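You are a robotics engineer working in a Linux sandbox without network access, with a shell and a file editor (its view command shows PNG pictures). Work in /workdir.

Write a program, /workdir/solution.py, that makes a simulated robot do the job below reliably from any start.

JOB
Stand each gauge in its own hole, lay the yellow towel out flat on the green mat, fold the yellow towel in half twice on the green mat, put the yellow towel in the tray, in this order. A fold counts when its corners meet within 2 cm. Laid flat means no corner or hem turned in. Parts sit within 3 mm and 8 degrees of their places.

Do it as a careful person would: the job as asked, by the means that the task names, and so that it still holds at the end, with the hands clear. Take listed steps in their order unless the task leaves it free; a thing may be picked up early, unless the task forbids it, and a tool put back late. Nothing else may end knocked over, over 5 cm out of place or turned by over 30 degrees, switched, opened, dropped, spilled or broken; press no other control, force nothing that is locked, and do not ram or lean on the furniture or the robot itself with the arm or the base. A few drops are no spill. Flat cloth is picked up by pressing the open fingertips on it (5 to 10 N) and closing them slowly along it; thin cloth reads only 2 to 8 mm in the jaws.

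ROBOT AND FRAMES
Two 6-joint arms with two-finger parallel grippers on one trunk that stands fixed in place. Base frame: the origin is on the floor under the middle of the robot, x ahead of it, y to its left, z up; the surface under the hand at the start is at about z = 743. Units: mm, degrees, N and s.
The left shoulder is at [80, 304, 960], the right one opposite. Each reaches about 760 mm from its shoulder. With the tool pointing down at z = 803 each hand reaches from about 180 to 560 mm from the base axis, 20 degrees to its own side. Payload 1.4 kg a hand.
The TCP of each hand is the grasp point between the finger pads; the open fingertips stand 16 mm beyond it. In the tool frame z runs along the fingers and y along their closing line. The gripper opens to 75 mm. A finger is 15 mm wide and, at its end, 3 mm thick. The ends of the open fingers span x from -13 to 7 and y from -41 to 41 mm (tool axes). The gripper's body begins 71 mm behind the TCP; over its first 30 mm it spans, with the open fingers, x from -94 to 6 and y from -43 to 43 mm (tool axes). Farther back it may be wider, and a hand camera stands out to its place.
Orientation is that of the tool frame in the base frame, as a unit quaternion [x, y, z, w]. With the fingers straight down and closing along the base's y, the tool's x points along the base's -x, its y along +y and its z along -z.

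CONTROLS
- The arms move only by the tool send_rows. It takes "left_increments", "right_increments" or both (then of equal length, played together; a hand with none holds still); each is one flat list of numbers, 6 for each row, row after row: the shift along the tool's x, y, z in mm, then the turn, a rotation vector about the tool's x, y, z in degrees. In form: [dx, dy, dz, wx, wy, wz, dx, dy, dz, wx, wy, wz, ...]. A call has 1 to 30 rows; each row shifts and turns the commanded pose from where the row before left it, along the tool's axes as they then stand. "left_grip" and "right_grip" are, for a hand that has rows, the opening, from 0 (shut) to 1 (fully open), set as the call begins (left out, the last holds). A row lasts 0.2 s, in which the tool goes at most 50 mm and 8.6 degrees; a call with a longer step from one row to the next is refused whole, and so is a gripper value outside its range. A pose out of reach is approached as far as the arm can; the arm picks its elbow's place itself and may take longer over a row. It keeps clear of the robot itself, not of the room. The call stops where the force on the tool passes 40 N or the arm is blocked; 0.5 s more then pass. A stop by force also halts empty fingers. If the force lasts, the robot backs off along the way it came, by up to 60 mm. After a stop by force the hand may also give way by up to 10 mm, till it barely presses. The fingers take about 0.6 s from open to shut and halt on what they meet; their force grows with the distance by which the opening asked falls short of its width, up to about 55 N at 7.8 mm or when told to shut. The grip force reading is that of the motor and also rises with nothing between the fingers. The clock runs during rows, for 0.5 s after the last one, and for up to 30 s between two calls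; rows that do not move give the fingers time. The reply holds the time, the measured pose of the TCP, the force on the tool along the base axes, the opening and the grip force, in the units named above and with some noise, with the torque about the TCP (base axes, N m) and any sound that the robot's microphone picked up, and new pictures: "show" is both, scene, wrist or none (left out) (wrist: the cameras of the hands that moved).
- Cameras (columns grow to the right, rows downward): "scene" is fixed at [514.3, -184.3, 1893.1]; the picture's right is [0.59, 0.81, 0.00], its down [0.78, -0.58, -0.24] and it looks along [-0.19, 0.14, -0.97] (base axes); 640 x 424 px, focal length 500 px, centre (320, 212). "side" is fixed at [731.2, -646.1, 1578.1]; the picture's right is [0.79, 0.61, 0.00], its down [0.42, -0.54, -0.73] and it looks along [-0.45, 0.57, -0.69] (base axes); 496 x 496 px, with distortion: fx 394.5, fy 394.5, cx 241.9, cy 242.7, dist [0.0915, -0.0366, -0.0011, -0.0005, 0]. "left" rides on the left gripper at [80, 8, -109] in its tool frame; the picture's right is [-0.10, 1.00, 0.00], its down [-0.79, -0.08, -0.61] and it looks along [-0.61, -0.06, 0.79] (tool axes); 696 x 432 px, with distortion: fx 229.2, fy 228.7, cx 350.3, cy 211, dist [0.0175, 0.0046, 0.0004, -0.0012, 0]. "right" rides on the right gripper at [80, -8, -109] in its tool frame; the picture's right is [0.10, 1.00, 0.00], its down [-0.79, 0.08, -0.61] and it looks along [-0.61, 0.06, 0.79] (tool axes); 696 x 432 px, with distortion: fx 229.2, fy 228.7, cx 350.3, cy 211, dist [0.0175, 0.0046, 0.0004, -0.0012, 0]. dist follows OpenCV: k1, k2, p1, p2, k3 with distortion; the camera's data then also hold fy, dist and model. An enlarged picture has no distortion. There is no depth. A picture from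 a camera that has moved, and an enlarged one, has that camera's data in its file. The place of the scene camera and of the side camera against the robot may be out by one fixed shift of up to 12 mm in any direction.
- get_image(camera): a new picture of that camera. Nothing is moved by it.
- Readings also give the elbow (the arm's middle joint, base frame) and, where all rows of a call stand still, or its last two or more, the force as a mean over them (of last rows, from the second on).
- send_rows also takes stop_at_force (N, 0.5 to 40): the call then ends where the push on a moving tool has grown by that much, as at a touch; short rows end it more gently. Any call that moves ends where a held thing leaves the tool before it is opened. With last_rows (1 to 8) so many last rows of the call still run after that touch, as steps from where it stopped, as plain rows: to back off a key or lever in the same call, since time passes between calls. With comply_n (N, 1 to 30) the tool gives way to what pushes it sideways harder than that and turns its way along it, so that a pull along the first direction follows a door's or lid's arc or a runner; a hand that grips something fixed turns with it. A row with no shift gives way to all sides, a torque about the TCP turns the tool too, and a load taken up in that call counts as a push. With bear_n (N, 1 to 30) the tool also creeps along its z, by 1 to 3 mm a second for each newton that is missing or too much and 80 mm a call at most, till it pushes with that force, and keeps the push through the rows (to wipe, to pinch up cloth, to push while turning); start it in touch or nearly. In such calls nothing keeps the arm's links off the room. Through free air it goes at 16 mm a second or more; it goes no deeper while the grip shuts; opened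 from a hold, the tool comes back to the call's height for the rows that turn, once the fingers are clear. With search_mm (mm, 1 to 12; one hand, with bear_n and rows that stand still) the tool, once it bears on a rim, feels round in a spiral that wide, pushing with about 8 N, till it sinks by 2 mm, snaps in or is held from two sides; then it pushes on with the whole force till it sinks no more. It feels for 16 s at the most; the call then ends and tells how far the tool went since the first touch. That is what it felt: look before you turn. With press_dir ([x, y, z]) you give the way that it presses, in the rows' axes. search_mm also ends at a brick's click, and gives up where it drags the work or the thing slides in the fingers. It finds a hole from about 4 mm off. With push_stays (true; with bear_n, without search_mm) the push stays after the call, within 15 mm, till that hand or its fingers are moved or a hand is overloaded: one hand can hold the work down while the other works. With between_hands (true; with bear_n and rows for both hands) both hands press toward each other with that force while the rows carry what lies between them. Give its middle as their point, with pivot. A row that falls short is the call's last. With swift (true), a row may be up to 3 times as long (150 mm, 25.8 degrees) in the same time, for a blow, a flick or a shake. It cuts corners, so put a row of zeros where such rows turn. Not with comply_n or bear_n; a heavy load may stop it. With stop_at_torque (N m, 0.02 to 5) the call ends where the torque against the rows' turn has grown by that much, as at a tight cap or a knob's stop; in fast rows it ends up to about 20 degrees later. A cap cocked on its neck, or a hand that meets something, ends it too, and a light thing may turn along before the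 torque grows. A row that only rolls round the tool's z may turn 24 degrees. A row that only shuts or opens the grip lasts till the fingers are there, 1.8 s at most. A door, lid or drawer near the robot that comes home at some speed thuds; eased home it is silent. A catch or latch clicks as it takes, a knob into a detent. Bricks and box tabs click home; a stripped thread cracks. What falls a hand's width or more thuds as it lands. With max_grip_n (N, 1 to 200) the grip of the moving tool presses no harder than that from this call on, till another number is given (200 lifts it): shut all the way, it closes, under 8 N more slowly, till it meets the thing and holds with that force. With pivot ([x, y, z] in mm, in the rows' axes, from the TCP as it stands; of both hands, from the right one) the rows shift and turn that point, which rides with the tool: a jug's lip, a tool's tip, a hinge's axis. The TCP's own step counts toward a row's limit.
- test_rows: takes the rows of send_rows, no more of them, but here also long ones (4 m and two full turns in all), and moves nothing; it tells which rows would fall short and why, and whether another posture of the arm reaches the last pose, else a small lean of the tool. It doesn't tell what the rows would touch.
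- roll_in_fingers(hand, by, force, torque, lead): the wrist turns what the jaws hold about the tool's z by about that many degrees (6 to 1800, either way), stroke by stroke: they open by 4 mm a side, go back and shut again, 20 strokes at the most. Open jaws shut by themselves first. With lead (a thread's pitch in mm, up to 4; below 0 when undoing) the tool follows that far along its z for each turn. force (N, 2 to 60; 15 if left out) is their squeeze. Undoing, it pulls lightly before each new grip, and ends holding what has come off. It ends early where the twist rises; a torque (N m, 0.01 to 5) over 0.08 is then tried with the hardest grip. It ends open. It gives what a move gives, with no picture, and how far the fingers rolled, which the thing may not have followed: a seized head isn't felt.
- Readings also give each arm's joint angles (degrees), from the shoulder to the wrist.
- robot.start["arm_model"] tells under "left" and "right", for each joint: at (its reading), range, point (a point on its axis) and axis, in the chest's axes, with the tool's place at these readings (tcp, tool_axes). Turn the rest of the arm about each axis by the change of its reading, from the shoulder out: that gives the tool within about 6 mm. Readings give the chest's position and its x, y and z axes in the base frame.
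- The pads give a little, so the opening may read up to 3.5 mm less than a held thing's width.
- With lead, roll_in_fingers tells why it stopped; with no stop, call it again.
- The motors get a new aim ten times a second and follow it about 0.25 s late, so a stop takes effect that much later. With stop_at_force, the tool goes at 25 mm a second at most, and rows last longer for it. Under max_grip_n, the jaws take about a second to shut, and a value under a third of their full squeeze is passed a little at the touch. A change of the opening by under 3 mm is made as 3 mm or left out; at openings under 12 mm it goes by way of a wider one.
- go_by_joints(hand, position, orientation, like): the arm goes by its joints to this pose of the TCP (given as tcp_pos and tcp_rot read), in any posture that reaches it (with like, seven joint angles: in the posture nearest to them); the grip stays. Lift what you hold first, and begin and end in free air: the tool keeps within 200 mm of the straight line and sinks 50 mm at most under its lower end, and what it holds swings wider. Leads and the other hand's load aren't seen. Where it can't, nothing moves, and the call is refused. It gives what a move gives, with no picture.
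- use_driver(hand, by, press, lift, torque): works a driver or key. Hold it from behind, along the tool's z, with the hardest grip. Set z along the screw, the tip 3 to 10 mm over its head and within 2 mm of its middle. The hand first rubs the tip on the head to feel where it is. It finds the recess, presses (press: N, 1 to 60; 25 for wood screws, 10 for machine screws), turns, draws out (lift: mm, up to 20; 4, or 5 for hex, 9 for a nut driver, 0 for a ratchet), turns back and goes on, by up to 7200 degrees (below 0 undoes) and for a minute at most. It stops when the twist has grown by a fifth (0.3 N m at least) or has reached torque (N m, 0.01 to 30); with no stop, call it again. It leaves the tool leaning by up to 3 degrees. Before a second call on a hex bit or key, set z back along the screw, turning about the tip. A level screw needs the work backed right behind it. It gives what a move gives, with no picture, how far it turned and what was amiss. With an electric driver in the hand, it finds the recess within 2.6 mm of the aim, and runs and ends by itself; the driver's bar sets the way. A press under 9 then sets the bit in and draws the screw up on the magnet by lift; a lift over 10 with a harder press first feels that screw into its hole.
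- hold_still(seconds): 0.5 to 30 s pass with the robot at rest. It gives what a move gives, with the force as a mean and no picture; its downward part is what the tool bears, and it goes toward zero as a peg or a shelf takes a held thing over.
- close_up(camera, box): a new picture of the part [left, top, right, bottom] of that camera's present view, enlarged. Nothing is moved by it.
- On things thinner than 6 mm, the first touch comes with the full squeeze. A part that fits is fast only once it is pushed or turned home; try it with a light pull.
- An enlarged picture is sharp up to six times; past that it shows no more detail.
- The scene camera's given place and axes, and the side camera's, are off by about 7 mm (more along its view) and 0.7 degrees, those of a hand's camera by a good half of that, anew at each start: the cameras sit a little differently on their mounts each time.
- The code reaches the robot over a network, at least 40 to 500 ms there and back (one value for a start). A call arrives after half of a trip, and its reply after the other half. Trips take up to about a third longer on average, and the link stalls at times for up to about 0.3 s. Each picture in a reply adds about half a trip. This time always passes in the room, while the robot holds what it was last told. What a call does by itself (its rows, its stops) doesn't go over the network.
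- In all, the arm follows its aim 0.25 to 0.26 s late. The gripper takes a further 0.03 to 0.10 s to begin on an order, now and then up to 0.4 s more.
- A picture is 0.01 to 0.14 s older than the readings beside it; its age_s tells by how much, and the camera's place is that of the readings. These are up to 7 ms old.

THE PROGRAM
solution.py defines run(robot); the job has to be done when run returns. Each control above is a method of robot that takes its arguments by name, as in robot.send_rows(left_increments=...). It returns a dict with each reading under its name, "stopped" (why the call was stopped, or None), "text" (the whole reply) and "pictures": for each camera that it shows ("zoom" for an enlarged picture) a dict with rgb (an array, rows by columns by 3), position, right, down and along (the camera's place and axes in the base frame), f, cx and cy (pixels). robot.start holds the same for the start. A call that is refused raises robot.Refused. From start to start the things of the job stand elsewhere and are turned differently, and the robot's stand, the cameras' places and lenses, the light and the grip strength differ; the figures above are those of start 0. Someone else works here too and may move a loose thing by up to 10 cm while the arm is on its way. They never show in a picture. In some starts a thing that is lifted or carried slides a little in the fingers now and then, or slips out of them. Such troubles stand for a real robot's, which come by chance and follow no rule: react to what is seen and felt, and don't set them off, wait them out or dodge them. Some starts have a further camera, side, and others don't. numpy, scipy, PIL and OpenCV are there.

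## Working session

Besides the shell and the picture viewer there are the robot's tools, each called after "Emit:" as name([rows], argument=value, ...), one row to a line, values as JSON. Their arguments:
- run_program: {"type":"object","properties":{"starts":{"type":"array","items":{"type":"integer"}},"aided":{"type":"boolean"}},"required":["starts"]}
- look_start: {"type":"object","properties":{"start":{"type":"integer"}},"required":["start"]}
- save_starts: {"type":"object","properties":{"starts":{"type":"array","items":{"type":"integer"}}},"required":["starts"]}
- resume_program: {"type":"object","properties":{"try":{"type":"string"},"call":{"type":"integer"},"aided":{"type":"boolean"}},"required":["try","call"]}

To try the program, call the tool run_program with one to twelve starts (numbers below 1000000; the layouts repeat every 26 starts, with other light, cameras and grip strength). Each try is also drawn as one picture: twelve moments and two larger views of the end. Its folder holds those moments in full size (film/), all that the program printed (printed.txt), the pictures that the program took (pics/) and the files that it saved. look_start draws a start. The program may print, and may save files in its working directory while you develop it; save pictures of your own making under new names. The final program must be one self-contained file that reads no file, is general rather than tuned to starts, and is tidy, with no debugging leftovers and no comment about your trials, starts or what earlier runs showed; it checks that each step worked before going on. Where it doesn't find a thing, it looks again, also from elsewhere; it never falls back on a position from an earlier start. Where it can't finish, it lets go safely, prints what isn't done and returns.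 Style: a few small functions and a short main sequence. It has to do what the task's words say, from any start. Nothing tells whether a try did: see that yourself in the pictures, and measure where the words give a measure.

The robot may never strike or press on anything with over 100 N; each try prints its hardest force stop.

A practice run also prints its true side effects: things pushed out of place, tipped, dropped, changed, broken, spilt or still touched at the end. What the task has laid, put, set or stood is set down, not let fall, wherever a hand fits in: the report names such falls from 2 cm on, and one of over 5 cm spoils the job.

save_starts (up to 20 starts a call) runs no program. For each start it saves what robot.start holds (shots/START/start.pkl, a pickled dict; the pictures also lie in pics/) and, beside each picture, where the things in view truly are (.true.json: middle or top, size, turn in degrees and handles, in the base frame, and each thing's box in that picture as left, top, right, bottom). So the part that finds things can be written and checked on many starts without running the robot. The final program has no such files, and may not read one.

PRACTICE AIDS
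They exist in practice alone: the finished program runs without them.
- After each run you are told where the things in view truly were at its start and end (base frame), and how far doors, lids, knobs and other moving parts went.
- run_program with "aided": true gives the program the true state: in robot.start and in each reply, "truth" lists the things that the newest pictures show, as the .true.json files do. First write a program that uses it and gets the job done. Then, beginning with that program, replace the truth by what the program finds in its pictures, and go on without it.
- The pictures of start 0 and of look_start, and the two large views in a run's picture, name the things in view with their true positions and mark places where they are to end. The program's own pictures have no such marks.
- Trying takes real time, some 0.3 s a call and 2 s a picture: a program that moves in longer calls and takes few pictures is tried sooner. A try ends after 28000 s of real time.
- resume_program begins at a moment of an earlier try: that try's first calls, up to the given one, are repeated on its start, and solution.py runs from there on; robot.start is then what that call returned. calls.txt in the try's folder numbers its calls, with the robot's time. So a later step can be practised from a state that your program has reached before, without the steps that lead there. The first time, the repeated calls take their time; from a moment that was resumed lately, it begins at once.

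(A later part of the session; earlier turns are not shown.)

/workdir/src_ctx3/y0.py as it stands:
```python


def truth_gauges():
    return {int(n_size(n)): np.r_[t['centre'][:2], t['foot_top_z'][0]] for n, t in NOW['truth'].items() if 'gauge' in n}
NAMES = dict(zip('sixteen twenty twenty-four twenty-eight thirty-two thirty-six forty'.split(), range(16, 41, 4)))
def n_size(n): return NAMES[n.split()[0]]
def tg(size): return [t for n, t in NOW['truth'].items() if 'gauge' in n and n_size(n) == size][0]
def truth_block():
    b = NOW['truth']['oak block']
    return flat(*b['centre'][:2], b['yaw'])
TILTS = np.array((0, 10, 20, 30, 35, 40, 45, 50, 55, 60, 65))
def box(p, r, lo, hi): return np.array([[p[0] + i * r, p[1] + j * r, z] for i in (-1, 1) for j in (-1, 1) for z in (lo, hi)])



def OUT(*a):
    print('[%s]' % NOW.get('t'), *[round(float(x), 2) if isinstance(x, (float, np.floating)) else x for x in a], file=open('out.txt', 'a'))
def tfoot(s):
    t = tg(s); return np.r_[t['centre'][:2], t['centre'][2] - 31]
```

```bash
cd /workdir; cat src/i_fold.py; cat src/z8.py src/y4.py src/y0.py
```

```text
# ---------------------------------------------------------------- folding, and the tray

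HANG = (SHORT - OPENING) / 2  # how far the doubled towel hangs below the fingertips
ASKEW, OVERHANG = 17.0, 35.0  # of the doubled towel on the tray's rim: its angle, and how far its end stands in
FROM_HEMS = 66.0  # where that end is taken


def placed(place, x, y, up, lean_x=0.0, lean_y=0.0, yaw=0.0, tilt=0.0):
    """The pose with the fingertips at x, y of a place on the mat, and the hand leaning toward its x and its y."""
    return place @ frame((x, y, MAT_Z + up), rot(y=lean_x) @ rot(x=-lean_y)) @ tip_pose((0, 0, 0), yaw, tilt)


def easiest(rig, arm, routes):
    """The key of the first route that the arm takes with ease, clear of the beam and the block; else of the best."""
    def ease(route):
        return min(arm.margin(*route), 6, *(clearance(T, obstacles(rig)[-2:]) / 2 for T in route))

    best = max(routes, key=lambda key: ease(routes[key]))
    OUT(' easiest', arm.name, best, ease(routes[best]))  #D
    if ease(routes[best]) < -5:
        raise Failed("the towel is out of reach for folding")
    return best


def drape(place, y, drag, lowest):
    """The course of fingertips that lower the hanging towel and trail it flat behind them, to end at this place."""
    start = HANG + drag
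    course = (start, HANG + 50), (start, HANG + 25), (start - 18, HANG - 3), (HANG - 18, HANG - 20), (30, 36), (0, 11)
    return [(place, x, y, max(up, lowest), -25) for x, up in course]


def place_on_rim(rig, span):
    """Where the middle between the hands has to be for the doubled towel to end on the tray's rim, with its hems
    outside: so they land on the flat, and are not turned under."""
    yaw = heading(rig.tray[:, 0]) + ASKEW
    x = max(280, rig.mat[0] - MAT_HALF + 25) + span * toward(yaw)[1] + 50 - rig.tray[0, 3]
    wall = apply(rig.tray, (np.clip(x, -40, 75), TRAY_HALF[1], 0))
    return flat(*wall[:2], yaw) @ flat(SHORT / 4 - HANG, span / 2 + 18 - OVERHANG, 0)


def fold_first(rig, towel):
    """Lifts the towel by the ends of its centre line, so that its halves hang together, and lays them on the mat.
    Then it rests their right end on the tray's rim, where a finger can get under both."""
    sheet = Sheet(towel, (SHORT, LONG))
    see_tray(rig)
    ends = {arm: arm.side * (towel.reach(sheet.middle, arm.side * sheet.axes[1]) - 18) for arm in rig.arms}
    span, centre = ends[rig.left] - ends[rig.right], flat(*sheet.middle, sheet.yaw)
    on_mat, on_rim = centre @ flat(345 - sheet.middle[0], 0, 0), place_on_rim(rig, span)
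    routes = {}
    for arm, y in ends.items():
        taut = y + 2 * arm.side
        course = [(centre, 0, y, 0), (centre, 0, taut, 15), (centre, 0, taut, SHORT / 2 + 10, -25),
                  *drape(on_mat, taut, 45, 0), (on_mat, 40, taut, HANG + 40, -25),
                  *drape(on_rim, arm.side * (span / 2 + 1), 60, (TRAY_RIM - MAT_Z + 9) * (arm is rig.right))]
        options = {(tilt, yaw): [placed(*step, yaw=yaw, tilt=tilt) for step in course]
                   for tilt in range(0, 60, 5) for yaw in (-90, 90)}
        routes[arm] = options[easiest(rig, arm, options)]
    pinch(rig, towel, {arm: route[0] for arm, route in routes.items()})
    for part in (slice(1, 4), slice(4, 9), slice(9, 11), slice(11, None)):
        rig.move({arm: route[part] for arm, route in routes.items()}, 70, rest=4)
        if part.start == 4: rig.look('scene'); OUT(' on mat', MEET(), [a.width for a in rig.arms])  #D
    rig.grip(dict.fromkeys(rig.arms, 24), 2)
    rig.move({arm: [carried(arm.pose, -on_rim[:2, 0], *step) for step in ((42, 0, -12), (47, 60, -12))]
              for arm in rig.arms}, 60, rest=0)


def glide(rig, arm, goal):
    """Moves the fingertips to the goal, though they rub on the mat."""
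    lag = np.zeros(3)
    for _ in range(3):
        rig.move({arm: [shifted(goal, lag)]}, 40, pressing=True, rest=1)
        left = level((apply(goal, TIP) - tip(arm))[:2], 0)
        if np.linalg.norm(left) < 4:
            break
        lag = lag + left + 0.5 * UP
    OUT('  glide', left, lag, tip(arm)[2] - apply(goal, TIP)[2])  #D


def scoop(rig, towel, edge, course, opening, lean, ahead=0.0):
    """Brings the right hand's lower finger in under a raised edge, along a course of (ahead, up), and shuts the jaws.
    Gives the hand's tilt."""
    arm = rig.right
    options = {tilt: [placed(edge, 0, y, up + tilt / 10, 0, -lean, tilt=tilt) @ frame((0, opening / 2 + 3, 0))
                      for y, up in course] for tilt in range(0, 50, 5)}
    tilt = easiest(rig, arm, options)
    route = options[tilt]
    hover(rig, towel, {arm: route[0]}, opening)
    rig.move({arm: route[:-1]}, 40, rest=1)
    glide(rig, arm, route[-1])
    rig.move({arm: [shifted(route[-1], ahead * edge[:3, 1])]}, 20, pressing=True, grips={arm: 0}, max_grip_n=SQUEEZE, rest=7)
    tipview(rig, arm, 'hang', 60); MARK(' clamped', rig); OUT('  tip', apply(inv(edge), tip(arm)) - (0, 0, MAT_Z))  #D
    if not has_cloth(arm):
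        raise Failed("the fingers missed the towel")
    return tilt


def see_corner(rig, guess):
    """The pose of the doubled towel's left corner on its open side, as the right hand's camera sees it."""
    view = rig.look("right", apply(guess, rectangle((70, 100), CLOTH_Z) - (0, 30, 0)))
    mask = towel_mask(view.rgb)
    KEEP('corner', view)  #D
    towel = None if mask is None else Towel("right", view, mask)
    for corner in sorted(towel.corners, key=lambda corner: dist(corner.at, guess[:2, 3])) if towel else ():
        along = fit_line(np.roll(towel.rim, -corner.index, axis=0)[-90:-20])[1]
        at = corner.at + (view.eye[:2] - corner.at) * 6 / (view.eye[2] - CLOTH_Z)
        if dist(at, guess[:2, 3]) < 70 and along @ guess[:2, 1] > 0.94:
            OUT(' corner', at - guess[:2, 3], heading(along) - 90, 'true', TRUE_AT(flat(*at, heading(along) - 90)))  #D
            return flat(*at, heading(along) - 90)
    raise Failed("the towel's corner was not found")


def flap_route(rig, corner, depth, tilt):
    """The poses that carry the end, held this deep, over to that corner and draw the fingers off it."""
    def route(lean, aside):
        course = (-300, 150, -0.5), (-208, 150, 0), (-165, 125, 0.4), (-100, 55, 0.75), (-depth - 30, 25, 1), (-depth, 10, 1)
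        poses = [placed(corner, -FROM_HEMS - P['dx'], y, up, -max(share, 0) * aside, share * lean, tilt=tilt) for y, up, share in course]
        return poses + [poses[-1] @ frame((0, -8, -back)) for back in (0, depth + 20)]

    options = {(lean, aside): route(lean, aside) for lean in range(50, 5, -5) for aside in (0, 15)}
    return options[easiest(rig, rig.right, options)]


def fold_second(rig, towel):
    """Takes the doubled towel's end off the rim, draws it toward the tray, and carries it over onto the other end."""
    arm, tray, sheet = rig.right, see_tray(rig), Sheet(towel, (SHORT / 2, LONG))
    out, way = sheet.axes
    inner = sheet.middle - 100 * way
    wall = crossing((inner + (towel.reach(inner, out) - FROM_HEMS) * out, way), (apply(tray, (0, TRAY_HALF[1], 0))[:2], tray[:2, 0]))
    length, edge = towel.reach(wall + 20 * way, way) + 20, flat(*wall, sheet.yaw)
    OUT('SCOOP', 'seen', towel.reach(wall + 20 * way, -way) - 20, 'length', length)  #D
    tilt = scoop(rig, None, edge, ((-70, 22), (-62, 8), (-30, 8), (-19, 15)), 60, 45)
    corner, depth = edge @ flat(FROM_HEMS, min(max(295, rig.mat[1] - wall[1] - 30), length), 0), LONG - length - 18 - P['dy']
    rig.move({arm: [shifted(arm.pose, 15 * UP)] + flap_route(rig, corner, depth, tilt)[:2]}, 100)
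    route = flap_route(rig, see_corner(rig, corner), depth, tilt)
    rig.move({arm: route[2:6]}, 70)
    MARK(' laid', rig)  #D
    rig.move({arm: route[6:7]}, 60, grips={arm: arm.width + 13}, rest=3)
    rig.move({arm: route[7:] + [above(arm, route[-1], MAT_Z + 100)]}, 60, rest=0)


def put_in_tray(rig, towel):
    """Takes the folded towel by its last fold, and draws it over the rim and across the tray."""
    arm, sheet = rig.right, Sheet(towel, (SHORT / 2, LONG / 2))
    middle, way = sheet.middle + P['xoff'] * sheet.axes[0], sheet.axes[1]
    edge = flat(*(middle - towel.reach(middle, -way) * way), sheet.yaw)
    tilt = scoop(rig, towel, edge, ((-12, 6), (-10, 1), (P['depth'], 0.5)), 36, 50, P['ahead'])
    tray = see_tray(rig)
    x = np.clip(apply(inv(tray), edge[:3, 3])[0], -40, 40)
    course = (235, 46, 45), (110, 40, 40), (60, 30, 25), (26, 13, 0), (30, 15, 0), (24, 45, 0), (18, 90, 0)
    route = [placed(tray, x, short - TRAY_HALF[1], up, 0, -lean, tilt=tilt) for short, up, lean in course]
    OUT(' margin', arm.margin(*route), [int(clearance(T, obstacles(rig))) for T in route])  #D
    rig.move({arm: [placed(edge, 0, 10, 30, 0, -50, tilt=tilt)]}, 60); MARK(' up', rig)  #D
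    rig.move({arm: route[:2]}, 60); MARK(' over', rig, heading(tray[:, 0]))  #D
    rig.move({arm: route[2:4]}, 60)
    MARK(' in', rig); side_look(rig, tray[:2, 3], 20, 110)  #D
    rig.move({arm: route[4:5]}, 60, grips={arm: arm.width + 13}, rest=3)
    rig.move({arm: route[5:]}, 60, rest=0)


def is_folded(towel, size):
    """Whether the outline is that of the folded towel, with no layer standing out farther than its corners may."""
    sheet, half = Sheet(towel, size), np.divide(size, 2)
    over = [[towel.width(sheet.middle + side * (half[1 - k] - 22) * sheet.axes[1 - k], sheet.axes[k]) - size[k]
             for side in (-1, 1)] for k in (0, 1)]
    OUT('FOLDED', size, np.array(over).ravel(), int(sheet.yaw)); MARK(' truly', None, sheet.yaw if size[0] < size[1] else sheet.yaw - 90 * np.sign(sheet.yaw))  #D
    return np.abs(over).max() < 40


def is_in_tray(rig, towel):
    inside = apply(inv(see_tray(rig)), level(towel.rim, 0))[:, :2]
    OUT('END', inside.min(0), inside.max(0))  #D
    return is_folded(towel, (SHORT / 2, LONG / 2)) and (np.abs(inside) < TRAY_HALF + 15).all()


def lay_fold_and_stow(rig, done):
    """Does the towel's steps in their order, and goes back to laying it flat when one of them has not held."""
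    spreader, steps = Spreader(), (fold_first, fold_second, put_in_tray)
    checks = (lambda towel: spreader.is_flat(rig, towel), lambda towel: is_folded(towel, (SHORT / 2, LONG)),
              lambda towel: is_folded(towel, (SHORT / 2, LONG / 2)), lambda towel: is_in_tray(rig, towel))
    stage = P.get('stage', 0)
    for _ in range(TOWEL_ROUNDS):
        try:
            towel = see_towel(rig)
            if towel.open > 0.9: SHEET(Sheet(towel, (SHORT, LONG)))  #D
            if not checks[stage](towel):
                if stage and P.get('once'): return  #D
                stage, spreader = 0, Spreader(folded=True) if stage else spreader
                done[1:] = []
                spreader.work(rig, towel)
                continue
            done[1 + stage:] = [JOB[1 + stage]]
            OUT('DONE', done[-1])  #D
            if stage == len(steps):
                return
            steps[stage](rig, towel)
            stage += 1
        except Failed as trouble:
            OUT('TROUBLE', str(trouble)[:80])  #D
            if stage and P.get('once'): return  #D
            put_down(rig)
    raise Failed("the towel would not take its shape")


JOB = ("stand the gauges", "FLAT", "fold 1", "fold 2", "tray")

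TOWEL_ROUNDS = 14
def main(robot):
    q = POP(); P.update(q); OUT(q)
    rig = RIG(robot); rig.block = truth_block(); rig.tray = None
    see_tray(rig)
    lay_fold_and_stow(rig, ['gauges'])


def TC():
    t = NOW['truth'].get('yellow towel'); return None if t is None else np.array(t['own_corners'])
def TRUE_TOWEL(towel):
    C = TC()
    if C is None: return OUT('TOWEL', towel.open)
    OUT('TOWEL', towel.open, NOW['truth']['yellow towel']['lies_open'], C.astype(int).tolist(), [int(dist(C[i], C[(i + 1) % 4])) for i in range(4)])
def TRUE_CORNER(T):
    C = TC()
    if C is None: return ''
    d = dist(C[:, :2], apply(T, TIP)[:2]); return 'c%d:%.0f' % (d.argmin(), d.min())
def TRUTH(rig, tag):
    if TC() is not None: rig.look('scene'); OUT(' ' + tag, TC().astype(int).tolist())
def SHEET(sheet):
    C = TC(); more = ''
    if C is not None:
        near = [C[dist(C[:, :2], c).argmin()] for c in sheet.corners]
        more = 'true in %s z %s' % (np.array([int((c - n[:2]) @ o) for c, n, o in zip(sheet.corners, near, sheet.outward)]), np.array([int(n[2] - 744) for n in near]))
    OUT(' sheet', sheet.middle.astype(int), int(sheet.yaw), 'short', sheet.short.astype(int), 'blunt', sheet.blunt.astype(int), 'off', int(sheet.off.min()), int(sheet.off.max()), more)
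def MEET():
    C = TC()
    if C is None: return ''
    return {'%d%d' % (i, j): (int(dist(C[i], C[j])), (C[i] - C[j]).astype(int).tolist()) for i in range(4) for j in range(i) if dist(C[i], C[j]) < 100}
def tipview(rig, arm, tag='tip', r=45):
    KEEP(tag, '%.1f' % arm.width, rig.look(arm.name, apply(arm.pose, np.array([[0, -r, 16], [0, r, 16], [0, 0, -25]]))))
def side_look(rig, p, hang, r=150):
    KEEP('hang', rig.look('side' if 'side' in rig.fixed else 'scene', np.array([np.r_[p + d, z] for d in ((-r, -r), (r, r), (r, -r), (-r, r)) for z in (743, 743 + hang)])))
def TRUE_TRAY(T):
    t = NOW['truth'].get('tray')
    return '' if t is None else 'err %s' % (T[:2, 3] - np.array(t.get('top', t.get('centre')))[:2])
def POP():
    L = open('/workdir/queue.txt').read().splitlines(); open('/workdir/queue.txt', 'w').write('\n'.join(L[1:]))
    return eval(L[0]) if L and L[0].strip() else {}

P = dict(dx=6, dy=9, xoff=8, depth=24, ahead=8, once=1)
def TRUE_AT(F):
    C = TC()
    if C is None: return ''
    return apply(inv(F), C[np.argsort(dist(C[:, :2], F[:2, 3]))[:2]])[:, :2].astype(int).tolist()
def MARK(tag, rig, yaw=None):
    if TC() is None: return
    if rig: rig.look('scene')
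    C = TC()
    if yaw is not None: P['yaw'] = yaw
    if dist(C[:, None], C).max() > 300: P['m'] = np.argsort(-C[:, 1])[:2]
    if 'm' not in P: P['m'] = np.argsort(C[:, 2])[:2]
    m = C[P['m']].mean(0); D = (C - m * (1, 1, 0) - (0, 0, 744)) @ rot(z=P.get('yaw', 0))
    order = sorted(P['m'], key=lambda k: C[k, 2]); order += sorted(set(range(4)) - set(order), key=lambda k: C[k, 2])
    OUT(tag, 'max', int(dist(C[:, None], C).max()), D[order].astype(int).tolist(), m[:2].astype(int), rig.right.width if rig else '')

def HELD(rig, arm):
    if TC() is None: return
    p = tip(arm); v = rig.look(arm.name, np.array([np.r_[p[:2] + d, 744] for d in ((-55, -55), (55, 55), (55, -55), (-55, 55))]))
    C = TC(); k = dist(C[:, :2], p[:2]).argmin()
    KEEP('held', 'c%d z%d' % (k, C[k, 2] - 744), v, C[k])


NAMES = dict(zip('sixteen twenty twenty-four twenty-eight thirty-two thirty-six forty'.split(), range(16, 41, 4)))
def tg(size): return ([t for n, t in NOW['truth'].items() if 'gauge' in n and NAMES[n.split()[0]] == size] + [None])[0]
def truth_block():
    b = NOW['truth']['oak block']
    return flat(*b['centre'][:2], b['yaw'], 770)
def OUT(*a):
    print('[%s]' % NOW.get('t'), *[round(float(x), 2) if isinstance(x, (float, np.floating)) else x for x in a], file=open('out.txt', 'a'))
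def tfoot(s):
    t = tg(s); return np.r_[t['centre'][:2], t['centre'][2] - 31]
def TRUE_BLOCK(B):
    if 'oak block' not in NOW['truth']: return ''
    T = truth_block(); return 'err %s %.1f' % (B[:3, 3] - T[:3, 3], wrap(heading(B[:, 0]) - heading(T[:, 0])))
def TRUE_GAUGE(size, G):
    if not tg(size): return ''
    return 'err %s tilt %s' % (apply(G, 31 * UP) - tg(size)['centre'], tg(size)['tilt'])
def TRUE_BOTH(size, B, G, arm):
    ax = rot(z=90 - heading(arm.pose[:, 1])); s = 'foot %s lean %s' % (ax @ (G[:3, 3] - apply(B, np.r_[HOLES[size], 0])), np.degrees(ax @ G[:3, 2])[:2])
    if not tg(size): return s
    tr = np.array(tg(size)['centre']) - apply(truth_block(), np.r_[HOLES[size], 0]) - G[:3, 2] * 31
    return s + ' true %s tilt %s' % (ax @ tr, tg(size)['tilt'])
def TRUE_DEPTH(size):
    return 801 - tg(size)['centre'][2] if tg(size) else ''
BACK = 3; ROUNDS = 7
```

```bash
cd /workdir; cat src/z30.py src/z31.py; cat src/g_see.py
```

```text
def damage():
    C = TC(); ideal = np.array([(-135, -195), (135, -195), (135, 195), (-135, 195)], float)
    best = None
    for s in (1, -1):
        I = ideal * (s, 1)
        f = least_squares(lambda x: (apply(flat(*x), level(I, 0))[:, :2] - C[:, :2]).ravel(), np.r_[C[:, :2].mean(0), heading(C[3] - C[0] + C[2] - C[1]) - 90], loss='soft_l1', f_scale=2)
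        if best is None or f.cost < best.cost: best = f
    return np.linalg.norm(best.fun.reshape(4, 2), axis=1).astype(int).tolist(), (C[:, 2] - 744).astype(int).tolist()

def turn_over(rig, towel):
    sheet = Sheet(towel, (SHORT, LONG))
    poses = {arm: max(pinch_poses(rig, arm, sheet.tips[k], -sheet.outward[k]), key=lambda o: o[0] + 20 * (o[2] * arm.side > 0))[1]
             for arm, k in ((rig.left, 2), (rig.right, 1))}
    OUT('TURN', [TRUE_CORNER(T) for T in poses.values()], [heading(T[:, 1]) - 90 for T in poses.values()])
    pinch(rig, towel, poses); lift(rig, poses, 45, 80)
    span = stretch(rig, 1)
    points = [p[:4] + (turn,) for p, turn in zip(lay_points(rig, span, -1), np.minimum(np.linspace(45, 150, 11), 135))]
    rig.swing(both_at(rig, *points[0]), degrees=6, pressing=True)
    rig.move(both_along(rig, points[1:]), 130, pressing=True)
    release(rig, rig.arms)

def corner_view(rig, arm, p, tag):
    v = rig.look(arm.name, np.array([np.r_[p + d, 744] for d in ((-40, -40), (40, 40), (40, -40), (-40, 40))]))
    C = TC(); k = dist(C[:, :2], p).argmin()
    KEEP('hang', '%s c%d z%d' % (tag, k, C[k, 2] - 744), v)

def wipe(rig, towel, at, out):
    def route(arm, turn, lean, tilt):
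        T = carried(tip_pose(level(at, MAT_Z), heading(out) + turn, tilt), out, 0, 0, -lean)
        T = T @ frame((0, np.sign(T[:2, 1] @ out) * (P['op'] / 2 + 3), 0))
        return [carried(T, out, ahead, up + tilt / 10) for ahead, up in ((-62, 8), (-55, P['z']), (0, P['z']), (35, P['z']))]
    options = {(arm, turn, lean, tilt): route(arm, turn, lean, tilt) for lean in (40, 30, 20) for tilt in (0, 15, 30) for arm in rig.arms for turn in (90, -90)}
    key = max(options, key=lambda key: min(key[0].margin(*options[key]), 6, *(clearance(T, obstacles(rig)) / 2 for T in options[key])))
    arm, R = key[0], options[key]; OUT('WIPE', arm.name, key[1:], arm.margin(*R))
    rig.swing({other: parked(other) for other in rig.arms if other is not arm}, rest=0)
    hover(rig, None, {arm: R[0]}, P['op'])
    rig.move({arm: R[:2]}, 40, rest=1); z = [tip(arm)[2] - apply(R[1], TIP)[2]]
    corner_view(rig, arm, at, 'before')
    rig.move({arm: R[2:]}, 40, rest=1, pressing=True); OUT('  z', z, tip(arm) - apply(R[-1], TIP))
    lift(rig, [arm], 50)
    corner_view(rig, arm, at, 'after')

def main(robot):
    P.update(op=30, z=3); q = POP(); P.update(q); OUT(q)
    rig = RIG(robot); rig.block = truth_block(); rig.tray = None
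    see_tray(rig)
    towel = see_towel(rig); OUT('RESULT start', damage())
    if P.get('flip'):
        turn_over(rig, towel)
        towel = see_towel(rig); OUT('RESULT flipped', damage())
    for _ in range(P.get('n', 2)):
        sheet = Sheet(towel, (SHORT, LONG)); SHEET(sheet)
        if not (sheet.short > 8).any(): break
        for k in np.flatnonzero(sheet.short > 8):
            wipe(rig, towel, sheet.tips[k], sheet.outward[k])
        towel = see_towel(rig); OUT('RESULT wiped', damage())

def damage():
    C = TC(); ideal = np.array([(-135, -195), (135, -195), (135, 195), (-135, 195)], float)
    best = None
    for s in (1, -1):
        I = ideal * (s, 1)
        f = least_squares(lambda x: (apply(flat(*x), level(I, 0))[:, :2] - C[:, :2]).ravel(), np.r_[C[:, :2].mean(0), heading(C[3] - C[0] + C[2] - C[1]) - 90], loss='soft_l1', f_scale=2)
        if best is None or f.cost < best.cost: best = f
    return np.linalg.norm(best.fun.reshape(4, 2), axis=1).astype(int).tolist(), (C[:, 2] - 744).astype(int).tolist()

def turn_over(rig, towel):
    sheet = Sheet(towel, (SHORT, LONG))
    poses = {arm: max(pinch_poses(rig, arm, sheet.tips[k], -sheet.outward[k]), key=lambda o: o[0] + 20 * (o[2] * arm.side > 0))[1]
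             for arm, k in ((rig.left, 2), (rig.right, 1))}
    OUT('TURN', [TRUE_CORNER(T) for T in poses.values()], [heading(T[:, 1]) - 90 for T in poses.values()])
    pinch(rig, towel, poses); lift(rig, poses, 45, 80)
    span = stretch(rig, 1)
    points = [p[:4] + (turn,) for p, turn in zip(lay_points(rig, span, -1), np.minimum(np.linspace(45, 150, 11), 135))]
    rig.swing(both_at(rig, *points[0]), degrees=6, pressing=True)
    rig.move(both_along(rig, points[1:]), 130, pressing=True)
    release(rig, rig.arms)

def corner_view(rig, arm, p, tag):
    v = rig.look(arm.name, np.array([np.r_[p + d, 744] for d in ((-40, -40), (40, 40), (40, -40), (-40, 40))]))
    C = TC(); k = dist(C[:, :2], p).argmin()
    KEEP('hang', '%s c%d z%d' % (tag, k, C[k, 2] - 744), v)

def wipe(rig, towel, at, out):
    def route(arm, turn, lean, tilt):
        T = carried(tip_pose(level(at, MAT_Z), heading(out) + turn, tilt), out, 0, 0, -lean)
        T = T @ frame((0, np.sign(T[:2, 1] @ out) * (P['op'] / 2 + 3), 0))
        return [carried(T, out, ahead, up + tilt / 10) for ahead, up in ((-62, 8), (-55, P['z']), (0, P['z']), (35, P['z']))]
    options = {(arm, turn, lean, tilt): route(arm, turn, lean, tilt) for lean in (40, 30, 20) for tilt in (0, 15, 30) for arm in rig.arms for turn in (90, -90)}
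    key = max(options, key=lambda key: min(key[0].margin(*options[key]), 6, *(clearance(T, obstacles(rig)) / 2 for T in options[key])))
    arm, R = key[0], options[key]; OUT('WIPE', arm.name, key[1:], arm.margin(*R))
    rig.swing({other: parked(other) for other in rig.arms if other is not arm}, rest=0)
    hover(rig, None, {arm: R[0]}, P['op'])
    rig.move({arm: R[:2]}, 40, rest=1); z = [tip(arm)[2] - apply(R[1], TIP)[2]]
    corner_view(rig, arm, at, 'before')
    rig.move({arm: R[2:]}, 40, rest=1, pressing=True); OUT('  z', z, tip(arm) - apply(R[-1], TIP))
    lift(rig, [arm], 50)
    corner_view(rig, arm, at, 'after')


def iron(rig, at, out, to):
    options = [(worth - dist(at, arm.base[:2]) / 50, arm, T) for arm in rig.arms for turn in (90, -90)
               for worth, T in [reach_pose(rig, arm, at - (P['inset'] + OPENING / 2) * out, heading(out) + turn, then=[(out, -25, 0)])]]
    _, arm, T = max(options, key=first)
    rig.swing({other: parked(other) for other in rig.arms if other is not arm}, rest=0)
    hover(rig, None, {arm: carried(T, out, -25, 0)}, OPENING)
    rig.move({arm: [carried(T, out, -25, 6), carried(T, out, 0, 6)]}, 40, rest=0)
    press(rig, {arm: T}, 7.0)
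    rig.grip({arm: to}, 3); corner_view(rig, arm, at, 'arch')
    rig.grip({arm: OPENING + 4}, 3)
    lift(rig, [arm], 50); corner_view(rig, arm, at, 'after')

def main(robot):
    P.update(inset=6); q = POP(); P.update(q); OUT(q)
    rig = RIG(robot); rig.block = truth_block(); rig.tray = None
    see_tray(rig)
    towel = see_towel(rig); OUT('RESULT start', damage())
    for k, to in P['ops']:
        sheet = Sheet(towel, (SHORT, LONG))
        iron(rig, sheet.corners[k], sheet.outward[k], to)
        towel = see_towel(rig); OUT('RESULT ironed', k, to, damage())


# ---------------------------------------------------------------- seeing the towel and the tray

LONG, SHORT, CLOTH_Z = 396.0, 276.0, MAT_Z + 1
TRAY_HALF, TRAY_FLOOR, TRAY_RIM = np.array([133.5, 103.5]), 744.0, 770.0


def normal(v):
    return np.stack([-v[..., 1], v[..., 0]], -1)


def cross(a, b):
    return (normal(a) * b).sum(-1)


def angle_between(a, b):
    return np.degrees(np.arctan2(cross(a, b), (a * b).sum(-1)))


def level(points, z):
    return np.concatenate([points, np.full(np.shape(points)[:-1] + (1,), z)], -1)


def fit_line(points):
    """A point of the line that best fits the points, its direction from the first to the last, and their scatter."""
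    middle = points.mean(0)
    along = np.linalg.svd(points - middle, full_matrices=False)[2][0]
    return middle, along * np.sign(along @ (points[-1] - points[0]) + 1e-9), cross(along, points - middle).std()


def crossing(a, b):
    return a[0] + a[1] * cross(b[0] - a[0], b[1]) / (cross(a[1], b[1]) + 1e-9)


def towel_mask(rgb):
    colours = Colours(rgb)
    warm = cv2.morphologyEx(np.uint8(colours.warmth > 0.1), cv2.MORPH_CLOSE, np.ones((7, 7), np.uint8))
    parts = blobs(warm & (colours.warmth > 0.02) & ~colours.red, 30)
    best = max(parts, key=lambda part: colours.yellow[part].sum(), default=None)
    return best if best is not None and colours.yellow[best].mean() > 0.3 else None


class Corner:
    """A corner of the towel's outline, and how much it looks like one of the towel's own that lies flat."""

    def __init__(self, towel, index):
        self.index, rim = index, np.roll(towel.rim, -index, axis=0)
        lines = fit_line(rim[4:32]), fit_line(rim[-4:-32:-1])
        sides = [line[1] for line in lines]
        blunt = dist(crossing(*lines), rim[np.arange(-6, 7)]).min()
        self.at, self.inward = crossing(*lines) if blunt < 3 else rim[0], unit(sum(sides))
        near = [self.at + a * sides[0] + b * sides[1] for a in range(5, 50, 3) for b in range(5, 55 - a, 3)]
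        shade, slope = towel.shading(np.array(near))
        flaws = abs(angle_between(*sides) - 90), blunt, max(line[2] for line in lines), shade.std(), slope.max()
        self.worth = 4 - np.minimum(np.multiply(flaws, (0.1, 0.5, 1.5, 10, 25)), 3).sum()


class Towel:
    """The towel's outline on the mat, anticlockwise in steps of a millimetre, with its shading and its corners."""

    def __init__(self, camera, view, mask):
        self.camera, self.view, rim = camera, view, view.on_level(outline(mask), CLOTH_Z)[:, :2]
        rim = ndimage.gaussian_filter1d(rim, 1.5, axis=0, mode="wrap")
        area = cross(rim, np.roll(rim, -1, axis=0)).sum() / 2
        rim = rim[::int(np.sign(area))]
        length = np.r_[0, np.cumsum(dist(rim[1:], rim[:-1]))]
        self.rim = np.c_[[np.interp(np.arange(length[-1]), length, part) for part in rim.T]].T
        self.open = abs(area) / (LONG * SHORT)
        self.middle = view.on_level(np.argwhere(mask).mean(0)[::-1], CLOTH_Z)[0, :2]
        scale = view.f / dist(view.eye, level(self.middle, CLOTH_Z))
        self.shade = np.log(cv2.GaussianBlur(view.rgb[..., 0].astype(np.float32), (0, 0), 1.3 * scale) + 10)
        self.slope = np.hypot(*np.gradient(self.shade)) * scale
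        bend = self.bend(14)
        peaks = np.flatnonzero((bend > 40) & (bend == ndimage.maximum_filter1d(bend, 31, mode="wrap")))
        self.corners = [Corner(self, index) for index in peaks]

    def bend(self, reach):
        return angle_between(self.rim - np.roll(self.rim, reach, axis=0), np.roll(self.rim, -reach, axis=0) - self.rim)

    def shading(self, points):
        pixels = self.view.pixels(level(points, CLOTH_Z))
        return sample(self.shade, pixels), sample(self.slope, pixels)

    def edge(self, a, b):
        """The length of the outline from one corner on to another, and its sharpest bend between them."""
        length = (b.index - a.index) % len(self.rim)
        return length, np.abs(np.roll(self.bend(10), -a.index)[18:max(length - 18, 19)]).max()

    def reach(self, p, way):
        """How far it is that way from a point within the outline to the outline."""
        ahead, aside = (self.rim - p) @ way, cross(way, self.rim - p)
        met = ahead[(ahead > 0) & (np.abs(aside) < 8)]
        return np.median(met) if len(met) else 0.0

    def width(self, p, way):
        return self.reach(p, way) + self.reach(p, -way)

    def has_moved(self, rig):
        """Whether cloth now shows outside the outline. The arms may hide some of it."""
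        view = rig.look(self.camera, level(self.rim, CLOTH_Z), 30)
        before = np.zeros(view.rgb.shape[:2], np.uint8)
        cv2.fillPoly(before, [np.int32(view.pixels(level(self.rim, CLOTH_Z)))], 1)
        scale = view.f / dist(view.eye, level(self.middle, CLOTH_Z))
        outside = ndimage.distance_transform_edt(before == 0) > 5 * scale
        return (Colours(view.rgb).yellow & outside).sum() > 300 * scale ** 2


class Sheet:
    """The rectangle of a given size that best fits the towel's outline, and how far the outline falls short of it."""

    def __init__(self, towel, size):
        def outside(x):
            return (np.abs(apply(inv(flat(*x)), level(towel.rim[::3], 0))[:, :2]) - half).max(1)

        half, signs = np.divide(size, 2), np.array([(-1, -1), (1, -1), (1, 1), (-1, 1)])
        middle, sides, angle = cv2.minAreaRect(towel.rim.astype(np.float32))
        angle = (angle + 90 * ((sides[0] > sides[1]) != (size[0] > size[1])) + 90) % 180 - 90
        x = robust_fit(lambda x: outside(x) * np.where(outside(x) > 0, 2, 1), np.r_[middle, angle], (10, 4))
        self.middle, self.yaw, self.off, self.axes = x[:2], x[2], outside(x), rot(z=x[2])[:2, :2].T
        self.corners, self.outward = self.middle + signs * half @ self.axes, unit(signs @ self.axes)
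        ends = (towel.rim @ self.outward.T).argmax(0)
        self.tips = towel.rim[ends]
        self.short = ((self.corners - self.tips) * self.outward).sum(1)
        rims = [np.roll(towel.rim, -end, axis=0) for end in ends]
        self.blunt = np.array([dist(crossing(fit_line(rim[22:70]), fit_line(rim[-22:-70:-1])), rim).min() for rim in rims])


def see_towel(rig):
    """Parks the arms and looks at the towel."""
    rig.swing({arm: parked(arm) for arm in rig.arms})
    table = rectangle((MAT_HALF + 100, MAT_HALF + 260), MAT_Z) + np.r_[rig.mat[0], rig.mat[1] - 100, 0]
    for camera in list(rig.fixed) * 2:
        view = rig.look(camera, table)
        mask = towel_mask(view.rgb)
        if mask is not None:
            view = rig.look(camera, view.on_level(outline(mask), CLOTH_Z))
            mask = towel_mask(view.rgb)
        if mask is not None:
            towel = Towel(camera, view, mask)
            KEEP('towel', view); TRUE_TOWEL(towel)  #D
            return towel
    raise Failed("the towel was not found")


def find_tray(rig, view):
    """The likeliest pose of the tray, after the share of its rim that shows there as a thin bright line."""
    around, half, step = rig.mat[:2] + (-60, -400), 340, 2
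    plan = view.from_above(np.log(Colours(view.rgb, 0.5).light + 10), around, half, TRAY_RIM, step)
    soft = cv2.GaussianBlur(plan, (0, 0), 1)
    ridge = np.clip((soft - cv2.morphologyEx(soft, cv2.MORPH_OPEN, np.ones((7, 7)))) / 0.1, 0, 1)
    options = []
    for yaw in range(-40, 41, 2):
        rim = np.zeros((181, 181), np.float32)
        cv2.polylines(rim, [np.int32(apply(flat(0, 0, yaw), rectangle(TRAY_HALF, 0))[:, :2] / step + 90.5)], True, 1)
        _, share, _, at = cv2.minMaxLoc(cv2.filter2D(ridge, -1, rim / rim.sum(), borderType=cv2.BORDER_CONSTANT))
        options.append((share, flat(*(around - half + np.multiply(at, step)), yaw)))
    return max(options, key=first)


def see_tray(rig):
    """Looks for the tray with one camera after another. If the arm hides it, its last pose is kept."""
    for camera in list(rig.fixed) + ["right"]:
        view = rig.look(camera)
        share, tray = find_tray(rig, view)
        KEEP('tray', view); OUT('tray', camera, share, tray[:2, 3], heading(tray[:, 0]), TRUE_TRAY(tray))  #D
        if share > 0.35:
            rig.tray = tray
            break
    if rig.tray is None:
        raise Failed("the tray was not found")
    return rig.tray


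def first(option):
    return option[0]
```

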